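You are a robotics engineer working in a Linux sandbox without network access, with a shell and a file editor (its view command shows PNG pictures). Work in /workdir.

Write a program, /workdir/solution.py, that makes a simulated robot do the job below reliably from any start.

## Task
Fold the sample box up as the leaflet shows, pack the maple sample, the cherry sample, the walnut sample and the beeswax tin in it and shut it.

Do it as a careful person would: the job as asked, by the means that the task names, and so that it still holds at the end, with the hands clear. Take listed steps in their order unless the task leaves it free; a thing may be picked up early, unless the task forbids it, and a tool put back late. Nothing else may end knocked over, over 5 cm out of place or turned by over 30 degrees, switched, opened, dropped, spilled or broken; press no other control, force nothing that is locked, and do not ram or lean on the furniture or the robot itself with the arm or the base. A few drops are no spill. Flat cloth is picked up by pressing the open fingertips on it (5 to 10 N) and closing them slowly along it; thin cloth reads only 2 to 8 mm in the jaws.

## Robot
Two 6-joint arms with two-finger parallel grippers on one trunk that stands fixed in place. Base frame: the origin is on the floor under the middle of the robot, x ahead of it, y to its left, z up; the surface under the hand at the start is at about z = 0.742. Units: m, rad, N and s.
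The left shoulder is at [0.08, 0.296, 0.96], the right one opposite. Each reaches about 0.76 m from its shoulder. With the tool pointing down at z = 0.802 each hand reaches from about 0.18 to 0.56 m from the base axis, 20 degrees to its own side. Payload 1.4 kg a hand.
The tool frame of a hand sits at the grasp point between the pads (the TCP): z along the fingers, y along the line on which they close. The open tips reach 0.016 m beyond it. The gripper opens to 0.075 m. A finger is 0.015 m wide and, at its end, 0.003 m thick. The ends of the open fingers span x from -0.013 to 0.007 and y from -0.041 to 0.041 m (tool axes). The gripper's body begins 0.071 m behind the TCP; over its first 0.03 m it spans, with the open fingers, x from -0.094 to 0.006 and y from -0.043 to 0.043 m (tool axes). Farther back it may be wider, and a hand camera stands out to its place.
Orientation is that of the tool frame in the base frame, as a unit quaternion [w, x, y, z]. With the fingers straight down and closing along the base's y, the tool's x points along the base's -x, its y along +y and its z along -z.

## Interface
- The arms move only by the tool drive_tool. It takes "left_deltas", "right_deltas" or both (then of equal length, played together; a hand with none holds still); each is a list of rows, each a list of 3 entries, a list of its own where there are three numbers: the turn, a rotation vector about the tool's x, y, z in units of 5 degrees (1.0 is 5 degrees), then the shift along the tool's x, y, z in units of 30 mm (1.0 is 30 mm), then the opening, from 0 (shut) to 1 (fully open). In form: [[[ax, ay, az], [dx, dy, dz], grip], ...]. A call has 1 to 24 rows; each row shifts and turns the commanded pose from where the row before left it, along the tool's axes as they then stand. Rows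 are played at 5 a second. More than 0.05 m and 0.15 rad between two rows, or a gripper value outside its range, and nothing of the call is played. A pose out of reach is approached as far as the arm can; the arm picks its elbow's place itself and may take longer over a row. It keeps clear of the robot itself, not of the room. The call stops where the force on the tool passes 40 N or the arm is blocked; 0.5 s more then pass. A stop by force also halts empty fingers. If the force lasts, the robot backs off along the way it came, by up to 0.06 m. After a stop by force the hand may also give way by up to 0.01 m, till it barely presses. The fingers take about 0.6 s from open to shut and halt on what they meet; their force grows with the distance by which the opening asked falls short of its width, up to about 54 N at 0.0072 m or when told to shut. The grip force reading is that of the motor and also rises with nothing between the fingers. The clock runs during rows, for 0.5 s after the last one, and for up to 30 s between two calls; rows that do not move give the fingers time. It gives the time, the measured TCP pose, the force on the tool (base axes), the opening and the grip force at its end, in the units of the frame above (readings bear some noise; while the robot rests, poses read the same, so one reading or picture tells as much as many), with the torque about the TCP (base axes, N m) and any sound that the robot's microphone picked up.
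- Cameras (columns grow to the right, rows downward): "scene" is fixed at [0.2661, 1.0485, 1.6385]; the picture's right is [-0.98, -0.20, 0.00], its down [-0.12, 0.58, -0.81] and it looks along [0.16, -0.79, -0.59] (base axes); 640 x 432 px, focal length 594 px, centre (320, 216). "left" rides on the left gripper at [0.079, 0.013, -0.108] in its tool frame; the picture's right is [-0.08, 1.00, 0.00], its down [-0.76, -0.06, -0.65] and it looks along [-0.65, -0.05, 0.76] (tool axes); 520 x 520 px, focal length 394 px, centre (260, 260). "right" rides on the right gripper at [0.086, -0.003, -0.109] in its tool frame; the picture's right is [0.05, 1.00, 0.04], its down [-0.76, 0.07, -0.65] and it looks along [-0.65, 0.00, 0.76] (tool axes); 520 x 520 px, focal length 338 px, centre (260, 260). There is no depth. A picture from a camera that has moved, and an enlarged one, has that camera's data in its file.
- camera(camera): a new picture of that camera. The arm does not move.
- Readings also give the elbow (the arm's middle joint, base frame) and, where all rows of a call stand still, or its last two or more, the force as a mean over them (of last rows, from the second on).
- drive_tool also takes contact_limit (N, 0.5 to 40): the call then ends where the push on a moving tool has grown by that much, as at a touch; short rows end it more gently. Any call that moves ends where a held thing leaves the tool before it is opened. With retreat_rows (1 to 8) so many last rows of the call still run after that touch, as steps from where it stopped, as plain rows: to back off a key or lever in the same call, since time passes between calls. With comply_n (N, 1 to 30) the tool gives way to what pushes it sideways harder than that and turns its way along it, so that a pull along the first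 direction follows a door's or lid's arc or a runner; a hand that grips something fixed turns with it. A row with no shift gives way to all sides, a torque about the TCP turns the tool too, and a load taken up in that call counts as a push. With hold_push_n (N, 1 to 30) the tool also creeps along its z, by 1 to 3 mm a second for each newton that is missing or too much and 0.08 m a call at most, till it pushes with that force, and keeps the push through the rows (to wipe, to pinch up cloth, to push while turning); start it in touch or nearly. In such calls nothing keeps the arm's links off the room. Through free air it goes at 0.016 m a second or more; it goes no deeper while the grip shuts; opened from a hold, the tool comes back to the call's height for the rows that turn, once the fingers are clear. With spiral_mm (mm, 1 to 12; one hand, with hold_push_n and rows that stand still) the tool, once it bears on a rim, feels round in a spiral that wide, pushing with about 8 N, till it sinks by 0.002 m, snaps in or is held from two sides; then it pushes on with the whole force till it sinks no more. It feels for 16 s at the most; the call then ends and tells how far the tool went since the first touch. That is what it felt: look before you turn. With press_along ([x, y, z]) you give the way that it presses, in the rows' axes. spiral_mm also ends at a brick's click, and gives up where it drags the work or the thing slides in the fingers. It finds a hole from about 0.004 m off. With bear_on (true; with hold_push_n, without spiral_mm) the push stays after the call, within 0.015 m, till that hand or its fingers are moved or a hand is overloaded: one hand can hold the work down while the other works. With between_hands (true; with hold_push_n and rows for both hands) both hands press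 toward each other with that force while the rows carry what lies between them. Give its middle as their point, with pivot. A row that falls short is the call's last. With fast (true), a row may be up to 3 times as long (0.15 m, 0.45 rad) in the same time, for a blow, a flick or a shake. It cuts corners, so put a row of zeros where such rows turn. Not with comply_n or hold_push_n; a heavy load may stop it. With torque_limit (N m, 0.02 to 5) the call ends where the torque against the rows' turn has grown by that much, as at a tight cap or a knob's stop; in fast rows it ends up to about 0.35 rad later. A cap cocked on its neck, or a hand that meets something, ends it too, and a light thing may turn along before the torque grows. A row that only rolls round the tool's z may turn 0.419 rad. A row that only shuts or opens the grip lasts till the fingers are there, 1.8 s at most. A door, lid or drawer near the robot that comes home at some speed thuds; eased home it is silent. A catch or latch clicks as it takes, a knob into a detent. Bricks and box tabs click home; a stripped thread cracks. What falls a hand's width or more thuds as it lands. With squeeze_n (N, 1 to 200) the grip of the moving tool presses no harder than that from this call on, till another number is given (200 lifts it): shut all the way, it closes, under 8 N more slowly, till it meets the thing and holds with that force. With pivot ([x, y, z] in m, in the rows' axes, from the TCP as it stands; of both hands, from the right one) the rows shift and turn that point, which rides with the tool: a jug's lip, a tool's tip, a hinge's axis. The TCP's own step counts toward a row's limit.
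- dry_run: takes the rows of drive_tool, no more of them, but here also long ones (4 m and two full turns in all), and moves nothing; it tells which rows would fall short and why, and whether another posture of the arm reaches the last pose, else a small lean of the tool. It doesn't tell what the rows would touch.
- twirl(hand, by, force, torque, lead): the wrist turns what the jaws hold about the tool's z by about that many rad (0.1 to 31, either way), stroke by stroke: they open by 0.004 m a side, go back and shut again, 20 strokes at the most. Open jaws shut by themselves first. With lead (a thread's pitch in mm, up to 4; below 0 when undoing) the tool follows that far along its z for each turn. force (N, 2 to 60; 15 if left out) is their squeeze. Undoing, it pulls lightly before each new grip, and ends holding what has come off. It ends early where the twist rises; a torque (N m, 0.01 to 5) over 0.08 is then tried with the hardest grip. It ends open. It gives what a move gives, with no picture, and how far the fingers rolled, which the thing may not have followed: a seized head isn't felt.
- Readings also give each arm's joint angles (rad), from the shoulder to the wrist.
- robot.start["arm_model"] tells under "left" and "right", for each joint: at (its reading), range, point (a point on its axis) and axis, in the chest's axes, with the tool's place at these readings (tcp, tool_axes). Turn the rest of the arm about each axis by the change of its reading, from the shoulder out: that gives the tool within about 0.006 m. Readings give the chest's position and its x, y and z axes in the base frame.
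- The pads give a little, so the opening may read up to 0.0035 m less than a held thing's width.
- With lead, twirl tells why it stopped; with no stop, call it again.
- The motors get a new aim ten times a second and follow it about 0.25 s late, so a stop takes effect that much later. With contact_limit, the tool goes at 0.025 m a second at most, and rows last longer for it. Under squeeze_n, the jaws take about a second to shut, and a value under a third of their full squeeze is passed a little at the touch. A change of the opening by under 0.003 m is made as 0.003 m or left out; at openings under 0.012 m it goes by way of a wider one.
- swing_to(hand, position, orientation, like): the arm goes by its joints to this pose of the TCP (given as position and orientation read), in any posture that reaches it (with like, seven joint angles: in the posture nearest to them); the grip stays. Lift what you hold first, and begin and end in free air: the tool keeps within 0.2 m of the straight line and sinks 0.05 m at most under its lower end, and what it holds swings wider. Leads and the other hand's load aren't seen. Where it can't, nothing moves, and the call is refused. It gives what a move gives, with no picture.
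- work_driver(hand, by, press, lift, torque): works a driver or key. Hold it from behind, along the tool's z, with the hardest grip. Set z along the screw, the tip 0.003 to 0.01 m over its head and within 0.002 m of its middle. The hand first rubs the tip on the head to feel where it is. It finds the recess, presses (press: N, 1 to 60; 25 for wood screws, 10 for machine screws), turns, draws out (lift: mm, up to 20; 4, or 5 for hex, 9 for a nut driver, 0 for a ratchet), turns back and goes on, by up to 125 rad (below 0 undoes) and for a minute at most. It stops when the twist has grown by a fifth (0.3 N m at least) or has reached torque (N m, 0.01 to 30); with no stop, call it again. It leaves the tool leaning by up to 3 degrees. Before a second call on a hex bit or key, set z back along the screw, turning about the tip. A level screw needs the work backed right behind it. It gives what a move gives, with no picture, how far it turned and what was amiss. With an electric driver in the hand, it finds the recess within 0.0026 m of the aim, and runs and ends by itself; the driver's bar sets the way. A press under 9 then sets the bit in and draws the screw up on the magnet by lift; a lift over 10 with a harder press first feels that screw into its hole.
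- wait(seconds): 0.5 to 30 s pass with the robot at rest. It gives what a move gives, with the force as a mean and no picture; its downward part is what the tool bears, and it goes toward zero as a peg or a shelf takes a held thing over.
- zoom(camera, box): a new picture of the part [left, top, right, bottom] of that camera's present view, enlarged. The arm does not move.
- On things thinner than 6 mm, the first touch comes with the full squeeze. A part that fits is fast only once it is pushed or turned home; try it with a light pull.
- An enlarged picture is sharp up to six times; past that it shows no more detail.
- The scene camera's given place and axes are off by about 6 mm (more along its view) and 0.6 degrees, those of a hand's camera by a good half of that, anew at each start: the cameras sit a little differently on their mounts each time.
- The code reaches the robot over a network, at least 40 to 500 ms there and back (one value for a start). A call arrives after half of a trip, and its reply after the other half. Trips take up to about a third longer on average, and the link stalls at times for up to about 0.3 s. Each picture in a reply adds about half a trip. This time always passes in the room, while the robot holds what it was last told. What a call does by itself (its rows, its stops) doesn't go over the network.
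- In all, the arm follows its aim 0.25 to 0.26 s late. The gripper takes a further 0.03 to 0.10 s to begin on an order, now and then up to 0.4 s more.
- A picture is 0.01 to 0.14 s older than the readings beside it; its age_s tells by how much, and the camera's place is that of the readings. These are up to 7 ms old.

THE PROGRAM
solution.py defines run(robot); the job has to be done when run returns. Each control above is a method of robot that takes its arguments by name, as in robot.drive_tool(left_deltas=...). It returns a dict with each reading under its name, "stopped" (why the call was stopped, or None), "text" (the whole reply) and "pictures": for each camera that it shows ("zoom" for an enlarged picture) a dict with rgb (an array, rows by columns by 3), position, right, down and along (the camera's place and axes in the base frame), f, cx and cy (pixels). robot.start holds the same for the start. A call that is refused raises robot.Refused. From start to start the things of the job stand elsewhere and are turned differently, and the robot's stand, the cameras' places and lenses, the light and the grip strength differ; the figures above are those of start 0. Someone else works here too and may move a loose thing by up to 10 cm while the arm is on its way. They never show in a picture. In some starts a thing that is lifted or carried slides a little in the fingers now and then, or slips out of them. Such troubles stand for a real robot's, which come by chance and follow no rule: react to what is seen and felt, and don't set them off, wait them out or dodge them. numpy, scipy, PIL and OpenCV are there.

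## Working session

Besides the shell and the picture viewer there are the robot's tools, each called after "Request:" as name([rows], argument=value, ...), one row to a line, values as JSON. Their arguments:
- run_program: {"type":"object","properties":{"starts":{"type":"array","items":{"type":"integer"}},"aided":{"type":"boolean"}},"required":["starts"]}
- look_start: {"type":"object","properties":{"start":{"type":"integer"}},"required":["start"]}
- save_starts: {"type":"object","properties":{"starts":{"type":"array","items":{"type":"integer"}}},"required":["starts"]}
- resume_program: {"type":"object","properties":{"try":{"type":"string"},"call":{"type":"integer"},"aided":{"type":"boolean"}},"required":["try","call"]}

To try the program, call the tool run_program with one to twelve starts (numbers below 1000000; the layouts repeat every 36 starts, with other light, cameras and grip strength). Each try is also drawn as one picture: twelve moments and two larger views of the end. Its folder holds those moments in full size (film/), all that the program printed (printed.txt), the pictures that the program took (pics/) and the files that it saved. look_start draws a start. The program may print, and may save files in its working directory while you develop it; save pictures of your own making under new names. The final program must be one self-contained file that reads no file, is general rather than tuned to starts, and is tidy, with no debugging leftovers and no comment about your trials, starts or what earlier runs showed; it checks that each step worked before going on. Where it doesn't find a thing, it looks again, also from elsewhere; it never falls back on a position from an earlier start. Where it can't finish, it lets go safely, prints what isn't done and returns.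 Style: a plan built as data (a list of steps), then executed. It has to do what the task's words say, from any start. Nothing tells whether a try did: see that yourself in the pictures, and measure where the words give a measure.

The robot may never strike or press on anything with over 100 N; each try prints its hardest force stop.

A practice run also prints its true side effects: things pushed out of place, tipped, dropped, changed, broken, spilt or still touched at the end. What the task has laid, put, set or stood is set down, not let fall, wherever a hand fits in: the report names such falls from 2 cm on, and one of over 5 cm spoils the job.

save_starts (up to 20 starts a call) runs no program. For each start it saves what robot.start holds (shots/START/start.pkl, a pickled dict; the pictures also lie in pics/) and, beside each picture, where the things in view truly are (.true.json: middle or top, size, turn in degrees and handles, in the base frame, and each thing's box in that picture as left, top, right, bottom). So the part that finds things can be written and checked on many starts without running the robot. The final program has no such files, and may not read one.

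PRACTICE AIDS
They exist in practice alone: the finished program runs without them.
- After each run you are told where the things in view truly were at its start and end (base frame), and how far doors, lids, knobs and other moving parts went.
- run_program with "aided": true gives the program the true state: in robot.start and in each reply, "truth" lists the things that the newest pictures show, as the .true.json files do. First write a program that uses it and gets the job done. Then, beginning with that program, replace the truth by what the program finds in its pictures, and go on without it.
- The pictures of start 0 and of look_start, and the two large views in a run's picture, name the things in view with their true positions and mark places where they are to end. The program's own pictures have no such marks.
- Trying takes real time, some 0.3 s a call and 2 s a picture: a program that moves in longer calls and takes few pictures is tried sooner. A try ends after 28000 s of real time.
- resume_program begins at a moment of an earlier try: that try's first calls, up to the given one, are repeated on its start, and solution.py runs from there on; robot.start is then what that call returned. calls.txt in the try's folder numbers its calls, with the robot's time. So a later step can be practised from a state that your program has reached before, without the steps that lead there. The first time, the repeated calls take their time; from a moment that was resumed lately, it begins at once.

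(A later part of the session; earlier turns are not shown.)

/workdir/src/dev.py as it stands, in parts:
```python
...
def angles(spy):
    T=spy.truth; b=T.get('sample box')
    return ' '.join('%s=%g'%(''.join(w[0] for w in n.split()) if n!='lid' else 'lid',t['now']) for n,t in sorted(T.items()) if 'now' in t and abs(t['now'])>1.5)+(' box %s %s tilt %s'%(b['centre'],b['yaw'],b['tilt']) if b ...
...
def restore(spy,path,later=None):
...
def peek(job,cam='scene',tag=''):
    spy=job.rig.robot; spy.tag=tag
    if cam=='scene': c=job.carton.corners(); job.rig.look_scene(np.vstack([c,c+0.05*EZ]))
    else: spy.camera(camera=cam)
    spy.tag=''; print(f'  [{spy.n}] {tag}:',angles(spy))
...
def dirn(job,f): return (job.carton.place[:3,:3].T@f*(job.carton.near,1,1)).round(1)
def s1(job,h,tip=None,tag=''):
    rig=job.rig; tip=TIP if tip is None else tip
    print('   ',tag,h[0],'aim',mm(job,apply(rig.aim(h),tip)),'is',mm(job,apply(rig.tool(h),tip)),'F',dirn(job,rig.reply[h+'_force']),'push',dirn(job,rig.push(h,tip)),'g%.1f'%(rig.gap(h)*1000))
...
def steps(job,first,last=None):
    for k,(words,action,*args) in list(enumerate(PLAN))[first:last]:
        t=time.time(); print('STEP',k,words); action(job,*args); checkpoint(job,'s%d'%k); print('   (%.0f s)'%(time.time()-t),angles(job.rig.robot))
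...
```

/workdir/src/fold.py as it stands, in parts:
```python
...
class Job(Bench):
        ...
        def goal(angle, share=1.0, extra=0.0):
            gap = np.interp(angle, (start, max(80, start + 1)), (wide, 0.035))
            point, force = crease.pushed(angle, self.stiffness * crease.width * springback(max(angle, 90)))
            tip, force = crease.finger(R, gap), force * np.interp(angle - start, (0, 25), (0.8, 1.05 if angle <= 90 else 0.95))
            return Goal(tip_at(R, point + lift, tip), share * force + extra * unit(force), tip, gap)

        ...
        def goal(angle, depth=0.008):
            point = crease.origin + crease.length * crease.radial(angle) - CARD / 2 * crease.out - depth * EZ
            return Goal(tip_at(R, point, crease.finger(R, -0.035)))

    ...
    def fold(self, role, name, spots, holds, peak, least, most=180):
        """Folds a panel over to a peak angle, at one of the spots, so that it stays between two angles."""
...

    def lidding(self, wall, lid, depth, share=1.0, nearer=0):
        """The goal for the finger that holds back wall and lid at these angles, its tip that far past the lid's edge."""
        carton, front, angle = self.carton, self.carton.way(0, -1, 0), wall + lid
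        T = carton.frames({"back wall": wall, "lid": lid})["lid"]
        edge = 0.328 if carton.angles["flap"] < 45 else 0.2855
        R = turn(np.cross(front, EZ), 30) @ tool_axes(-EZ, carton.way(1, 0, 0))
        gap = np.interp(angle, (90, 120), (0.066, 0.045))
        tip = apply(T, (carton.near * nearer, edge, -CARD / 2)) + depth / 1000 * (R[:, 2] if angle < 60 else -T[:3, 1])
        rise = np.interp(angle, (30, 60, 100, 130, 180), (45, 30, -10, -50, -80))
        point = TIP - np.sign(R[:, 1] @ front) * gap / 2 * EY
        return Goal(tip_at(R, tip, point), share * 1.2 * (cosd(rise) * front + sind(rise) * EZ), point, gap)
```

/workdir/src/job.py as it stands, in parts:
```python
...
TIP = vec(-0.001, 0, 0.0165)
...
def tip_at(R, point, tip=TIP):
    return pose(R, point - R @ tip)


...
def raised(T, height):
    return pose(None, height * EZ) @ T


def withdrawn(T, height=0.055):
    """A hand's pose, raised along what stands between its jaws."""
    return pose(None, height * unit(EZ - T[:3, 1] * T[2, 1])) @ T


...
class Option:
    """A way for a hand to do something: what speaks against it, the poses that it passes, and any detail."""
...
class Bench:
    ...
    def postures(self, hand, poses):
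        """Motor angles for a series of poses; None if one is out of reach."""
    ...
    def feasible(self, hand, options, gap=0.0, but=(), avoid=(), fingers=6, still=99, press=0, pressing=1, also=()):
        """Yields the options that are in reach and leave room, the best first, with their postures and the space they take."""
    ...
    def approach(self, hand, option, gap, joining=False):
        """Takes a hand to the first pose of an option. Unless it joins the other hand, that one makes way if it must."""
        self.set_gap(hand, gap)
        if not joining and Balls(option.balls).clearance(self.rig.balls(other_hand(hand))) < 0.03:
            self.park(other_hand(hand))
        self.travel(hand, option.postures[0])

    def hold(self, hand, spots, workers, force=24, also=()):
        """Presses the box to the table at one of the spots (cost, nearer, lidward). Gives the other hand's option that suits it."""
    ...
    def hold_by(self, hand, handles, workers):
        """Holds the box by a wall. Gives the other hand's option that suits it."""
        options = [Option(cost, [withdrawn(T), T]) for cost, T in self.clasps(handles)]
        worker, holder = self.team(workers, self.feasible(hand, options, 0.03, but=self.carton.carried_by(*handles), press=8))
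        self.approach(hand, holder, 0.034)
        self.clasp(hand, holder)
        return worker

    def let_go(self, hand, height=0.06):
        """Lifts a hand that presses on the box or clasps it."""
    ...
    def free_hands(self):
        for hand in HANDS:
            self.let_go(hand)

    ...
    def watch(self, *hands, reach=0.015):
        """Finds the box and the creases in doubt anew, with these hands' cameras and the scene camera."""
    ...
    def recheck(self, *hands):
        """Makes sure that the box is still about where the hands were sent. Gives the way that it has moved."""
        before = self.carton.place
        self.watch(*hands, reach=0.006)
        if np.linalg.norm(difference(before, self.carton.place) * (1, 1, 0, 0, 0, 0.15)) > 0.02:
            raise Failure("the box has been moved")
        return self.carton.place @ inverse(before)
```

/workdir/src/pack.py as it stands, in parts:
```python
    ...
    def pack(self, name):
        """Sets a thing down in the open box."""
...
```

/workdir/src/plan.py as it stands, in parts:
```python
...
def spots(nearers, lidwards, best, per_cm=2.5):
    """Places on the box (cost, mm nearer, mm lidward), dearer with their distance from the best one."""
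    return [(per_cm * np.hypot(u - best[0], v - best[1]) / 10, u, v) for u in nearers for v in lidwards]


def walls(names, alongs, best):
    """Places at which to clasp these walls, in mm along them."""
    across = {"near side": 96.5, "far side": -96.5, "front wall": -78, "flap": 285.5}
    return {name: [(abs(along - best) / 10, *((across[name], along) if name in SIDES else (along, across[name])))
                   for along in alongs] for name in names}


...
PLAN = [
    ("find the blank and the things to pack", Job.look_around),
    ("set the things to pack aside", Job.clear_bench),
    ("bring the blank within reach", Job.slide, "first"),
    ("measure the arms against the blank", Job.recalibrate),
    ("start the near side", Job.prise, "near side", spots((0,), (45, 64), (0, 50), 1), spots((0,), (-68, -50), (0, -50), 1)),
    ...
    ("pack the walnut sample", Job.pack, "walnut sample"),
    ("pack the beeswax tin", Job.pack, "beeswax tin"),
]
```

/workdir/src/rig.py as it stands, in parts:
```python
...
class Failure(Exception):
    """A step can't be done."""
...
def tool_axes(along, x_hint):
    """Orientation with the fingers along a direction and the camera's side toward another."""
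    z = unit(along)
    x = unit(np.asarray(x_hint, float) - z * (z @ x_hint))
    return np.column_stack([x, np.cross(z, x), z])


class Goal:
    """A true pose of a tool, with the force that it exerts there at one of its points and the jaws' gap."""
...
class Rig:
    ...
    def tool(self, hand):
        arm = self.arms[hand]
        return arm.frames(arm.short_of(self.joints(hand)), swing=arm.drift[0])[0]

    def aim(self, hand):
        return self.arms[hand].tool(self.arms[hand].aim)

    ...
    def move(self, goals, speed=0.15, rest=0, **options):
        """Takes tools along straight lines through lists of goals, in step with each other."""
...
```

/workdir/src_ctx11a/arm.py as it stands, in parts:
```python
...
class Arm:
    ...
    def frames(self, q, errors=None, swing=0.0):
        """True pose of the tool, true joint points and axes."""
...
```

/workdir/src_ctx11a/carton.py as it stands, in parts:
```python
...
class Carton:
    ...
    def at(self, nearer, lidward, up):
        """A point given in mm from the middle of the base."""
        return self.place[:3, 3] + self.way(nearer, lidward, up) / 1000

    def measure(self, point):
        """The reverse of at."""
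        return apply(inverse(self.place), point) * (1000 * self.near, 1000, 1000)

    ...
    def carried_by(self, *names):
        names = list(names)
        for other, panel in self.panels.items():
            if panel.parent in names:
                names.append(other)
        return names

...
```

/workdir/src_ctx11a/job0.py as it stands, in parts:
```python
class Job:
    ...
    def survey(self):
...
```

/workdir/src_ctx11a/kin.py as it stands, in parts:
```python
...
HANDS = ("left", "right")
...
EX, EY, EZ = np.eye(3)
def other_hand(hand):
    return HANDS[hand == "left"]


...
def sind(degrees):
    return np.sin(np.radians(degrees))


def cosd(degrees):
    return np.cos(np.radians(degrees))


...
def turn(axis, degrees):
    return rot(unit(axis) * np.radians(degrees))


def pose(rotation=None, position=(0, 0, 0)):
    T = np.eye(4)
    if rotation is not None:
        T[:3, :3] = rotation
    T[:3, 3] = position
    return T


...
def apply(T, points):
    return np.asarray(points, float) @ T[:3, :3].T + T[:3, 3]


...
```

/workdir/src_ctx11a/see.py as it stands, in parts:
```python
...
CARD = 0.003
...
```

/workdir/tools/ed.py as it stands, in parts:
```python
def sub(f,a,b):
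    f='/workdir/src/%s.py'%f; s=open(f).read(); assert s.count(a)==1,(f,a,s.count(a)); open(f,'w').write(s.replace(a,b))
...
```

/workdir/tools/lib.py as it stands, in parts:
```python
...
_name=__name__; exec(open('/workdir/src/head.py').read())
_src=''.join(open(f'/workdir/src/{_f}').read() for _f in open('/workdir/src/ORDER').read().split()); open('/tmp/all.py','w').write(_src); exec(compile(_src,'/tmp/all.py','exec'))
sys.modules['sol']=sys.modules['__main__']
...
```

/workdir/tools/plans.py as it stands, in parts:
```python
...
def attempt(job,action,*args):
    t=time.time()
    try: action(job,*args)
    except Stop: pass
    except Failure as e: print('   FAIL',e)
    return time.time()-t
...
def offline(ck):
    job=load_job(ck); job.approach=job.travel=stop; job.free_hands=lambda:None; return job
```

```bash
cd /workdir && python3 - <<'EOF'
exec(open('tools/ed.py').read())
s=open('src/fold.py').read(); open('src/fold.py','w').write(s[:s.index('\n    def lidding(')])
open('src/shut.py','w').write('''
    # ------------------------------------------------------------ shutting the box

    def lidding(self, R, wall, lid, share=1.0):
        """The goal for the rear finger that holds back wall and lid at these angles, its tip a little past the lid's edge."""
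        carton, front, angle = self.carton, self.carton.way(0, -1, 0), wall + lid
        T = carton.frames({"back wall": wall, "lid": lid})["lid"]
        tip = apply(T, (0, 0.2855, -CARD / 2)) + np.interp(angle, (40, 90), (0.025, 0.032)) * (R[:, 2] if angle < 60 else -T[:3, 1])
        rise = np.interp(angle, (30, 60, 100, 130, 180), (45, 30, -10, -50, -80))
        point = TIP - np.sign(R[:, 1] @ front) * 0.03 * EY
        return Goal(tip_at(R, tip, point), share * 1.2 * (cosd(rise) * front + sind(rise) * EZ), point)

    def swing_lid(self, handles):
        """Raises back wall and lid with a finger under the lid's edge, and brings the lid over till the wings hook in."""
        hand, rig, carton = self.hand("lid"), self.rig, self.carton
        if self.ajar() < 42:
            return

        def way(R, stages):
            return [self.lidding(R, *stage) for stage in stages if sum(stage) > 186 - self.ajar()]

        def beside(R):
            return pose(None, carton.way(0, 0.012, 0)) @ self.lidding(R, carton.angles["back wall"], carton.angles["lid"]).pose

        rising, falling, options = ((22, 3), (35, 10), (45, 20), (56, 30), (70, 36)), ((80, 39), (88, 42), (90, 52), (90, 65), (90, 80)), []
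        for side, aside in itertools.product((1, -1), (0, 15, -15, 30, -30)):
            R = turn(np.cross(carton.way(0, -1, 0), EZ), 30) @ tool_axes(-EZ, carton.way(side, 0, 0)) @ turn(EY, aside)
            if self.postures(hand, [goal.pose for goal in way(R, falling)]):
                options.append(Option(abs(aside) / 2, [withdrawn(beside(R), 0.07), *(goal.pose for goal in way(R, rising))], R))
        self.free_hands()
        option = self.hold_by(other_hand(hand), handles, self.feasible(hand, options, 0.06, but=carton.carried_by("back wall")))
        R = option.detail
        self.approach(hand, option, 0.06, joining=True)
        self.recheck(hand)
        self.unsure = {"back wall": (10, 92), "lid": (-5, 90)}
        rig.move({hand: [Goal(withdrawn(beside(R), 0.06)), Goal(beside(R)), *way(R, rising)]}, speed=0.06, rest=1)
        s1(self, hand); peek(self, tag='lid') #D
        self.let_go(other_hand(hand), 0.04)
        rig.move({other_hand(hand): Goal(pose(None, carton.way(0, -0.13, 0)) @ rig.aim(other_hand(hand)))})
        for g in way(R, falling)[:-1]: rig.move({hand: g}, speed=0.05); s1(self, hand); peek(self, tag='lid') #D
        rig.move({hand: way(R, falling)[-1:]}, speed=0.05, rest=2)
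        s1(self, hand); peek(self, tag='lid') #D
        eased = [self.lidding(R, 86, lid, share) for lid, share in ((75, 0.5), (62, 0), (50, 0))]
        rig.move({hand: eased + [Goal(raised(eased[-1].pose, 0.03))]}, speed=0.05, rest=1)
        carton.angles.update({"back wall": 85, "lid": 65, "near back ear": 89, "far back ear": 89})
        self.watch(*HANDS, reach=0.03)
        if self.ajar() >= 42:
            raise Failure("the lid springs open again")

    def ajar(self):
        """By how many degrees the lid stands open."""
        return 180 - self.carton.angles["back wall"] - self.carton.angles["lid"]

    def tucking(self, R, lean, lidward, up, push=0.0, press=0.0, rear=False):
        """The goal for the front fingertip, or the rear one, of a hand that leans out over the front wall."""
        inward = self.carton.way(0, 1, 0)
        R = turn(np.cross(inward, EZ), lean) @ R
        point = TIP + np.sign(R[:, 1] @ inward) * (0.0175 if rear else -0.0175) * EY
        return Goal(tip_at(R, self.carton.at(0, lidward, up), point), push * inward - press * EZ, point)

    def shut(self, backings):
        """Bends the flap in, lowers it behind the front wall and presses the lid home; the flap's spring keeps it there."""
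        hand, rig, carton, options = self.hand("front"), self.rig, self.carton, []
        if self.ajar() < 4:
            return

        def on_flap(R):
            return self.tucking(R, 45, *carton.measure(apply(carton.frames()["flap"], (0, 0.3125, -CARD / 2)))[1:]).pose

        def reached():
            return carton.measure(apply(rig.tool(hand), TIP - np.sign(R[:, 1] @ carton.way(0, 1, 0)) * 0.0175 * EY))[1:]

        for side, aside in itertools.product((1, -1), (0, 15, -15, 30, -30)):
            R = tool_axes(-EZ, carton.way(side, 0, 0)) @ turn(EY, aside)
            options.append(Option(abs(aside) / 2, [withdrawn(on_flap(R), 0.05), self.tucking(R, 45, -65, 57).pose,
                                                   self.tucking(R, 0, -78, 52).pose, self.tucking(R, 0, -78, 110).pose], R))
        self.free_hands()
        option = self.hold(other_hand(hand), backings, self.feasible(hand, options, 0.035, but=list(carton.panels)), 15)
        R = option.detail
        self.approach(hand, option, 0.035, joining=True)
        self.unsure = {"back wall": (70, 92), "lid": (45, 90), "flap": (30, 110)}
        self.recheck(hand)
        def tell(tag): print('    ', tag, reached(), dirn(self, rig.push(hand, TIP))); peek(self, tag='shut') #D
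        first, push = on_flap(R), 4.0
        rig.move({hand: [Goal(withdrawn(first, 0.03)), Goal(first)]}, speed=0.05)
        tell('on') #D
        for _ in range(2):
            for _ in range(6):
                rig.move({hand: self.tucking(R, 45, -65, 80, push, 1.5)}, speed=0.025, rest=1)
                tell('push %.1f' % push) #D
                if reached()[0] > -66:
                    break
                push += np.clip(0.25 * (-64 - reached()[0]), 0.5, 1.5)
            self.unsure = {"back wall": (70, 92), "lid": (45, 90), "flap": (30, 120)}
            self.recheck(hand)
        self.unsure = {"back wall": (70, 92), "lid": (45, 95)}
        rig.move({hand: self.tucking(R, 45, -65, 57, push + 0.5, 2)}, speed=0.025, rest=1)
        tell('low') #D
        rig.move({hand: self.tucking(R, 25, -40, 72, 1, 2, rear=True)}, speed=0.025)
        tell('over') #D
        home = self.tucking(R, -3, -42, 51, 0, 14, rear=True)
        rig.move({hand: [self.tucking(R, 0, -42, 53, 0, 4, rear=True), home]}, speed=0.04, rest=2)
        tell('home') #D
        rig.move({hand: [Goal(home.pose), Goal(raised(home.pose, 0.02), rows=4), Goal(raised(home.pose, 0.06))]}, speed=0.06)
        self.let_go(other_hand(hand), 0.1)
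        carton.angles.update({"back wall": 89, "lid": 90, "flap": 90})
        self.watch(*HANDS)
        peek(self, tag='shut') #D
        if self.ajar() >= 4:
            raise Failure("the lid doesn't stay shut")
''')
sub('plan','''Job.pack, "beeswax tin"),
''','''Job.pack, "beeswax tin"),
    ("raise the back wall and bring the lid over", Job.swing_lid, walls(["front wall"], (-30, 0, 30), 0)),
    ("tuck the flap in and press the lid shut", Job.shut, spots((0,), (90, 95), (0, 90), 10)),
''')
open('src/ORDER','w').write('kin.py see.py arm.py rig.py space.py items.py carton.py job.py survey.py fold.py pack.py shut.py plan.py\n')
EOF
cat > /tmp/t1.py <<'EOF'
_name='x'
exec(open('/workdir/tools/plans.py').read())
for x in (.395,.44):
    job=offline('102/s22'); job.carton.place[0,3]=x; job.carton.angles['back wall']=18
    attempt(job,*PLAN[29][1:]);  job.carton.angles.update({'back wall':85,'lid':65}); attempt(job,*PLAN[30][1:])
    R=tool_axes(-EZ, job.carton.way(1, 0, 0)); print(dirn(job,job.tucking(R,45,-65,57).pose[:3,2]))
EOF
python3 /tmp/t1.py; cat > exp/c2.py <<'EOF'


def main(spy):
  job=restore(spy,'102/s22'); steps(job,23)
EOF
./mk c2
```

```text
   work cost 0 room 1.00 at (-0 230 76) lean 30 z (0 -50) q (-12 26 103 53 59 -14) q3>88  
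   hold cost 0 room 1.00 at (-0 -78 28) lean 0 z (-0 1) q (29 43 76 60 88 26) q3>76 apart 41 total 0 
   work cost 0 room 1.00 at (-0 -53 69) lean 45 z (0 71) q (11 31 91 50 44 11) q3>68  
   hold cost 39 room 0.99 at (1 90 4) lean 30 z (-21 -46) q (18 26 130 -3 68 77) q3>128 apart 108 total 39 
[ 0.   0.7 -0.7]
   work cost 0 room 1.00 at (-0 230 76) lean 30 z (0 -50) q (-11 34 89 58 59 -12) q3>72  
   hold cost 2 room 1.00 at (-0 -78 28) lean 10 z (-17 1) q (28 42 76 52 93 25) q3>76 apart 40 total 2 
   work cost 8 room 1.00 at (-0 -53 69) lean 47 z (-26 68) q (10 25 101 28 48 23) q3>77  
   hold cost 40 room 0.98 at (0 90 4) lean 30 z (-23 -44) q (17 32 120 1 69 78) q3>118 apart 89 total 47 
[ 0.   0.7 -0.7]
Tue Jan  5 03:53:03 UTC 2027
```

Request:
resume_program(try="102_start39", call=565, aided=true)

```text
start 39: the program ran to its end; ended at 1516 s after 4 calls; force stops 1, the hardest at 40 N; side effects: the hand isn't clear of sample box; picture: runs/103_start39/film.png
truly, at the start (base frame, m): sample box middle [0.487, -0.193, 0.746], turned 19.0 degrees; maple sample middle [0.481, 0.333, 0.754], turned 123.0 degrees; sample box inside top [0.486, -0.191, 0.748], turned 19.0 degrees; cherry sample middle [0.578, 0.221, 0.754], turned -177.0 degrees; walnut sample middle [0.741, 0.145, 0.754], turned -32.0 degrees; beeswax tin middle [0.567, -0.548, 0.755], turned 15.0 degrees; sample box left side middle [0.371, -0.233, 0.746], turned to 0.0 degrees (shut 90.0, open 0.0); sample box left front ear middle [0.406, -0.335, 0.746], turned to -0.0 degrees (shut 90.0, open 0.0); sample box left back ear middle [0.336, -0.132, 0.746], turned to 0.0 degrees (shut 90.0, open 0.0); sample box front wall middle [0.522, -0.295, 0.746],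 turned to -0.0 degrees (shut 90.0, open 0.0); sample box back wall middle [0.452, -0.092, 0.746], turned to -0.0 degrees (shut 90.0, open 0.0); sample box wall top middle [0.531, -0.322, 0.746], turned to -0.0 degrees (shut 90.0, open 0.0); sample box left lid wing middle [0.312, -0.029, 0.746], turned to 0.0 degrees (shut 90.0, open 0.0); sample box inner wall middle [0.54, -0.349, 0.746], turned to -0.0 degrees (shut 90.0, open 0.0); sample box lid middle [0.418, 0.005, 0.746], turned to 0.0 degrees (shut 90.0, open 0.0); sample box right side middle [0.602, -0.153, 0.746], turned to 0.0 degrees (shut 90.0, open 0.0)
truly, at the end (base frame, m): sample box middle [0.404, -0.007, 0.746], turned 3.0 degrees; maple sample middle [0.336, 0.431, 0.754], turned -180.0 degrees; sample box inside top [0.404, -0.006, 0.748], turned 3.0 degrees; cherry sample middle [0.346, 0.501, 0.754], turned 180.0 degrees; walnut sample middle [0.474, 0.433, 0.754], turned 1.0 degrees; beeswax tin middle [0.322, -0.375, 0.755], turned 16.0 degrees; sample box lid flap middle [0.387, 0.285, 0.766], turned to 69.8 degrees (shut 90.0, open 0.0); sample box inner wall middle [0.408, -0.082, 0.773], turned to 98.4 degrees (shut 90.0, open 0.0); sample box back wall middle [0.398, 0.1, 0.747], turned to 0.2 degrees (shut 90.0, open 0.0); sample box right back ear middle [0.468, 0.081, 0.772], turned to 77.7 degrees (shut 90.0, open 0.0); sample box left back ear middle [0.33, 0.072, 0.773], turned to 78.9 degrees (shut 90.0, open 0.0); sample box right side middle [0.501, -0.002, 0.772], turned to 89.0 degrees (shut 90.0, open 0.0); sample box wall top middle [0.409, -0.086, 0.798], turned to 80.6 degrees (shut 90.0, open 0.0); sample box right front ear middle [0.476, -0.082, 0.772], turned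 to 89.6 degrees (shut 90.0, open 0.0); sample box right lid wing middle [0.483, 0.21, 0.766], turned to 92.4 degrees (shut 90.0, open 0.0); sample box lid middle [0.392, 0.202, 0.747], turned to -0.3 degrees (shut 90.0, open 0.0)
truly, parts that move: sample box left side turns from 90 (shut) to 0 (open) degrees: 0 at the start, 0 to 88.7 on the way, 88.7 at the end; sample box left front ear turns from 90 (shut) to 0 (open) degrees: -0 at the start, -0 to -0 on the way, -0 at the end; sample box left back ear turns from 90 (shut) to 0 (open) degrees: 0 at the start, 0 to 78.9 on the way, 78.9 at the end; sample box front wall turns from 90 (shut) to 0 (open) degrees: -0 at the start, -0 to -0 on the way, -0 at the end; sample box back wall turns from 90 (shut) to 0 (open) degrees: -0 at the start, -0.1 to 0.2 on the way, 0.2 at the end; sample box wall top turns from 90 (shut) to 0 (open) degrees: -0 at the start, -0 to 80.6 on the way, 80.6 at the end; sample box left lid wing turns from 90 (shut) to 0 (open) degrees: 0 at the start, 0 to 100.5 on the way, 90.2 at the end; sample box inner wall turns from 90 (shut) to 0 (open) degrees: -0 at the start, -0 to 98.5 on the way, 98.4 at the end
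9, in play
    raise Halt("an arm was stopped on its way")
sol.Halt: an arm was stopped on its way
```

```bash
cd /workdir && ./o2 120 200
```

```text
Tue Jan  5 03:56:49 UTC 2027
/workdir/runs/103_start39
STEP 23 start the back wall
   work cost 0 room 1.00 at (-0 292 16) lean 20 z (-0 -34) q (-12 29 106 45 69 -12) q3>77  
   hold cost 7 room 1.00 at (-0 15 2) lean 0 z (-0 0) q (37 51 74 55 89 85) q3>70 apart 49 total 7 
   [568] stopped in row 5 (right hand): the force on the tool passed its limit at 40 N (the readings are from after the stop); the commanded pose is now the measured one
Traceback (most recent call last):
  File "solution.py", line 2515, in run
  File "solution.py", line 2559, in main
  File "solution.py", line 2549, in steps
  File "solution.py", line 1873, in hoist
  File "solution.py", line 1362, in hold
  File "solution.py", line 605, in move
  File "solution.py", line 549, in play
sol.Halt: an arm was stopped on its way
```

```bash
cd /workdir && cat src/ORDER && wc -l src/*.py
```

```text
kin.py see.py arm.py rig.py space.py items.py carton.py job.py survey.py fold.py pack.py shut.py plan.py
    85 src/arm.py
   226 src/carton.py
    86 src/dev.py
    60 src/dev0.py
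   466 src/fold.py
     4 src/head.py
   155 src/items.py
   258 src/job.py
    88 src/job0.py
   142 src/kin.py
   211 src/pack.py
    62 src/plan.py
   277 src/rig.py
   205 src/see.py
   110 src/shut.py
   110 src/space.py
   158 src/survey.py
  2703 total
```

```bash
cd /workdir && cat src/rig.py
```

```text
# ---------------------------------------------------------------- the robot

class Failure(Exception):
    """A step can't be done."""


class Halt(Failure):
    """The robot has ended a move early."""


def tool_axes(along, x_hint):
    """Orientation with the fingers along a direction and the camera's side toward another."""
    z = unit(along)
    x = unit(np.asarray(x_hint, float) - z * (z @ x_hint))
    return np.column_stack([x, np.cross(z, x), z])


class Goal:
    """A true pose of a tool, with the force that it exerts there at one of its points and the jaws' gap."""

    def __init__(self, place, force=(0, 0, 0), point=(0, 0, 0), opening=None, rows=1):
        self.pose, self.opening, self.rows = place, opening, rows
        self.load = np.concatenate([force, np.cross(place[:3, :3] @ point, force)])


class Rig:
    """Moves the arms to true poses and takes pictures from true places."""

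    clicks = 0

    def __init__(self, robot):
        self.robot = robot
        self.reply = robot.start
        self.arms = {hand: Arm(robot.start, hand) for hand in HANDS}
        self.scene = View(robot.start["pictures"]["scene"], "scene")
        self.tints = dict.fromkeys(("scene", *HANDS), USUAL_TINT)

    def joints(self, hand):
        """The motor angles, sharpened by the finer reading of the tool's position."""
        q = read_joints(self.reply, hand)
        T, J = self.arms[hand].chain.jacobian(q)
        return q + np.linalg.pinv(J[:3], 0.05) @ (self.reply[hand + "_position"] - T[:3, 3])

    def tool(self, hand):
        arm = self.arms[hand]
        return arm.frames(arm.short_of(self.joints(hand)), swing=arm.drift[0])[0]

    def aim(self, hand):
        return self.arms[hand].tool(self.arms[hand].aim)

    def gap(self, hand):
        return self.reply[hand + "_finger_gap"]

    def balls(self, hand):
        return arm_balls(self.arms[hand], self.joints(hand), self.gap(hand))

    def push(self, hand, point):
        """The force that a point of the tool exerts, from how far the joints trail their command."""
        arm, q = self.arms[hand], self.joints(hand)
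        T, points, axes = arm.chain.frames(q)
        torques = STIFFNESS * (arm.chain.solve(arm.sent, q)[0] - q - arm.drift * DEAD_BAND)
        levers = np.cross(axes, apply(T, point) - points)
        return np.linalg.lstsq(levers / FRICTION[:, None], torques / FRICTION, rcond=None)[0]

    def cut_short(self, hand):
        """Whether the motors' effort shows that the robot has dropped the command that was sent."""
        arm, q = self.arms[hand], self.joints(hand)
        T, J = arm.chain.jacobian(q)
        if np.linalg.norm(arm.sent[:3, 3] - T[:3, 3]) < (0.012 if arm.load.any() else 0.035):
            return False
        felt = -J.T @ np.concatenate([self.reply[hand + "_force"], self.reply[hand + "_wrist_torque"]])
        missing = STIFFNESS * (arm.chain.solve(arm.sent, q)[0] - q) - felt
        weights = np.linalg.inv(J.T * np.repeat((1.5, 0.05), 3) ** 2 @ J + np.diag(FRICTION ** 2))
        return missing @ weights @ missing > felt @ weights @ felt + 40

    def play(self, paths, slips=3, **options):
        """Plays lists of (motor angles, load, opening), aiming beyond them by what the joints give under the load."""
        rows = {hand: [] for hand in paths}
        for k in range(max(map(len, paths.values()))):
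            ahead, parts = {}, 1
            for hand, path in paths.items():
                arm = self.arms[hand]
                q, arm.load, arm.grip = path[min(k, len(path) - 1)]
                arm.drift, arm.aim = np.clip(arm.drift + (q - arm.aim) / 0.006, -1, 1), q
                ahead[hand] = arm.chain.forward(arm.beyond(q, arm.load) + arm.drift * DEAD_BAND)
                shift, angle = np.linalg.norm(difference(arm.sent, ahead[hand]).reshape(2, 3), axis=1)
                parts = max(parts, 1 + int(shift / 0.0499), 1 + int(angle / 0.1499))
            for hand, T in ahead.items():
                arm = self.arms[hand]
                for left in range(parts, 0, -1):
                    step = inverse(arm.sent) @ blend(arm.sent, T, 1 / left)
                    arm.sent = T if left == 1 else arm.sent @ step
                    rows[hand].append(([np.round(rotvec_of(step[:3, :3]) / np.radians(5), 6).tolist(),
                                        np.round(step[:3, 3] / 0.03, 6).tolist(), float(arm.grip)], arm.sent, k))
        for first in range(0, len(rows[hand]), 24):
            for hand in rows:
                options[hand + "_deltas"], sent, steps = map(list, zip(*rows[hand][first:first + 24]))
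                self.arms[hand].sent = sent[-1]
            before = {hand: self.joints(hand) for hand in HANDS if hand not in paths}
            self.reply = self.robot.drive_tool(**options)
            self.clicks += self.reply["text"].count("click")
            if self.reply["stopped"] or any(map(self.cut_short, HANDS)):
                reason = self.reply["stopped"] or "the held thing left the tool"
                k = steps[:max(1, int((re.findall(r"row (\d+)", reason) or [24])[0]))][-1]
                paths = {hand: path[min(k, len(path) - 1):] for hand, path in paths.items()}
                for hand, path in paths.items():
                    self.arms[hand].grip = path[0][2]
                self.resume(before)
                if "held thing" in reason and slips and not any(len(arm.held) for arm in self.arms.values()):
                    return self.play(paths, slips - 1, **options)
                raise Halt("an arm was stopped on its way")
            if "out of reach" in self.reply["text"]:
                for hand in paths:
                    self.arms[hand].restart(self.joints(hand))
                raise Halt("an arm has fallen short of its way")

    def resume(self, resting):
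        """Takes up the commands after a stop, which drops them for both hands, so that a resting hand presses again."""
        self.reply, presses = self.robot.wait(seconds=1.0), {}
        for hand, arm in self.arms.items():
            if hand in resting and arm.load.any():
                presses[hand] = [(arm.aim, share * arm.load, arm.grip) for share in (0.3, 0.6, 0.8, 0.95)]
            arm.restart(resting.get(hand, self.joints(hand)))
        if presses:
            self.play(presses)

    def anchor(self, hand):
        """Makes a command that is only roughly known exact again. The hand has to be in free air."""
        arm = self.arms[hand]
        if arm.adrift and not arm.load.any():
            try:
                self.reply = self.robot.swing_to(
                    hand=hand, position=arm.sent[:3, 3].tolist(), like=self.reply[hand + "_joint angles"],
                    orientation=np.roll(Rotation.from_matrix(arm.sent[:3, :3]).as_quat(), 1).tolist())
                arm.adrift = bool(self.reply["stopped"])
            except self.robot.Refused:
                pass
            if arm.adrift:
                arm.restart(self.joints(hand))

    def move(self, goals, speed=0.15, rest=0, **options):
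        """Takes tools along straight lines through lists of goals, in step with each other."""
        goals = {hand: way if isinstance(way, list) else [way] for hand, way in goals.items()}
        paths = {hand: [(self.arms[hand].aim, self.arms[hand].load, self.arms[hand].grip)] for hand in goals}
        now = {hand: self.aim(hand) for hand in goals}
        for k in range(max(map(len, goals.values()))):
            ahead = {hand: way[k] for hand, way in goals.items() if k < len(way) and way[k] is not None}
            count = 1
            for hand, goal in ahead.items():
                step = difference(now[hand], goal.pose)
                count = max(count, goal.rows, int(np.ceil(max(
                    np.linalg.norm(step[:3]) / min(0.04, speed / 5), np.linalg.norm(step[3:]) / min(0.11, speed * 2),
                    np.linalg.norm(goal.load[:3] - paths[hand][-1][1][:3]) / 3))))
            for hand, path in paths.items():
                q, load, grip = path[-1]
                for share in np.arange(1, count + 1) / count:
                    if hand not in ahead:
                        path.append(path[-1])
                        continue
                    goal = ahead[hand]
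                    q, miss = self.arms[hand].solve(blend(now[hand], goal.pose, share), q)
                    if miss > 0.004:
                        raise Failure(f"the {hand} hand can't reach its way")
                    opening = grip if goal.opening is None else grip + (np.clip(goal.opening / 0.075, 0, 1) - grip) * share
                    path.append((q, load + (goal.load - load) * share, opening))
            now.update({hand: goal.pose for hand, goal in ahead.items()})
        self.play({hand: path[1:] + [path[-1]] * rest for hand, path in paths.items()}, **options)

    def swing(self, hand, stops):
        """Takes an arm through a list of motor angles."""
        arm, path = self.arms[hand], []
        fine = [a + (b - a) * share for a, b in zip([arm.aim] + stops, stops)
                for share in np.linspace(0, 1, 2 + int(np.abs(b - a).max() / 0.012))[1:]]
        T, q, previous = arm.sent, arm.aim, arm.aim
        for ahead in fine:
            step = difference(T, arm.chain.forward(ahead))
            if np.linalg.norm(step[:3]) > 0.046 or np.linalg.norm(step[3:]) > 0.14 or np.abs(ahead - q).max() > 0.17:
                path.append(previous)
                T, q = arm.chain.forward(previous), previous
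            previous = ahead
        self.play({hand: [(q, np.zeros(6), arm.grip) for q in path + [stops[-1]] * 3]})

    def look(self, hand):
        arm = self.arms[hand]
        picture = self.robot.camera(camera=hand)["pictures"][hand]
        view = View(picture, hand, self.tool(hand) @ arm.camera_on_tool(), self.tints[hand])
        view.joints, view.swing, view.gap = self.joints(hand), arm.drift[0], self.gap(hand)
        view.hide_solids(gripper_solids(view.gap), 6, arm.camera_on_tool())
        view.hide(self.balls(other_hand(hand)))
        view.hide(np.column_stack([apply(self.tool(hand), arm.held[:, :3]), arm.held[:, 3] + 0.003]))
        return view

    def look_scene(self, points):
        """An enlarged picture of the part of the scene that holds these points."""
        pixels = self.scene.pixels(points)
        low = np.clip(pixels.min(axis=0) - 8, 0, self.scene.size - 60)
        high = np.clip(pixels.max(axis=0) + 8, low + 60, self.scene.size)
        reply = self.robot.zoom(camera="scene", box=[int(v) for v in (*low, *high)])
        view = View(reply["pictures"]["zoom"], "scene", self.scene.place, self.tints["scene"])
        view.hide(np.vstack([self.balls(hand) for hand in HANDS]))
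        return view


FINGER_MARK = vec(0.0048, 0, 0.0165) + 0.003 * vec(-0.84, 0, -0.54)
JOINT_SCATTER = np.radians([0.06, 0.04, 0.04, 0.07, 0.1, 0.12])


class Survey:
    """Sightings of the flat blank and the fingertips, and the arms' and cameras' errors that explain them."""

    def __init__(self, rig, blank):
        self.rig = rig
        self.blanks = [blank]
        self.sightings = []
        self.fingertips = {}
        self.scene_error = np.zeros(6)

    def add(self, view, found):
        seen, covariance = found
        covariance = covariance + np.diag(vec(2, 2, 2, 8, 8, 4) * 1e-4) ** 2
        if view.camera in HANDS:
            _, points, axes = self.rig.arms[view.camera].frames(view.joints)
            R = self.blanks[-1][:3, :3]
            J = np.vstack([(np.cross(axes, self.blanks[-1][:3, 3] - points) @ R).T, (axes @ R).T]) * JOINT_SCATTER
            covariance = covariance + J @ J.T
        self.sightings.append((view.without_picture(), len(self.blanks) - 1, seen, np.linalg.inv(np.linalg.cholesky(covariance))))

    def place_of(self, view, errors=None):
        """Where a picture was truly taken from."""
        if view.camera == "scene":
            return nudged(view.given, self.scene_error if errors is None else errors)
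        arm = self.rig.arms[view.camera]
        return arm.frames(view.joints, errors, view.swing)[0] @ arm.camera_on_tool(errors)

    def misses(self, camera, errors, blanks):
        if camera == "scene":
            out = [errors / vec(0.006, 0.006, 0.012, 0.01, 0.01, 0.01)]
        else:
            arm = self.rig.arms[camera]
            out = [(errors - ERROR_USUAL) / ERROR_SPREAD]
            if camera in self.fingertips:
                view, travel, tips = self.fingertips[camera]
                marks = view.pixels(FINGER_MARK + np.outer([-0.5, 0.5], EY) * travel, arm.camera_on_tool(errors))
                thickness = (tips[3] - tips[2]) / 2
                out.append((marks - [tips[0] + thickness, tips[1] - thickness]).ravel() / 0.4)
        for view, stage, seen, weights in self.sightings:
            if view.camera == camera:
                out.append(weights @ difference(np.eye(4), inverse(blanks[stage]) @ self.place_of(view, errors) @ seen))
        return np.concatenate(out)

    def solve(self):
        """Gauss-Newton over the blank's place and the errors of both arms and the scene camera."""
        def moved(step):
            return [nudged(blank, vec(u, v, step[0], 0, 0, angle))
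                    for blank, (u, v, angle) in zip(self.blanks, step[1:ends[0]].reshape(-1, 3))]
        errors = {"scene": self.scene_error, **{hand: arm.errors for hand, arm in self.rig.arms.items()}}
        ends = np.cumsum([1 + 3 * len(self.blanks)] + [len(e) for e in errors.values()])
        for _ in range(3):
            rows, values = [], []
            for (camera, e), first, last in zip(errors.items(), ends, ends[1:]):
                value = self.misses(camera, e, self.blanks)
                J = np.zeros((len(value), ends[-1]))
                J[:, :ends[0]] = np.array([self.misses(camera, e, moved(d)) - value for d in 1e-6 * np.eye(ends[0])]).T
                J[:, first:last] = np.array([self.misses(camera, e + d, self.blanks) - value
                                             for d in 1e-6 * np.eye(len(e))]).T
                trust = (1 + (value / 4) ** 2) ** -0.5
                rows.append(J * 1e6 * trust[:, None])
                values.append(value * trust)
            step = -np.linalg.lstsq(np.vstack(rows), np.concatenate(values), rcond=None)[0]
            self.blanks = moved(step)
            for e, first, last in zip(errors.values(), ends, ends[1:]):
                e += step[first:last]
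            if np.abs(step).max() < 2e-3:
                break
        self.rig.scene.place = nudged(self.rig.scene.given, self.scene_error)
```

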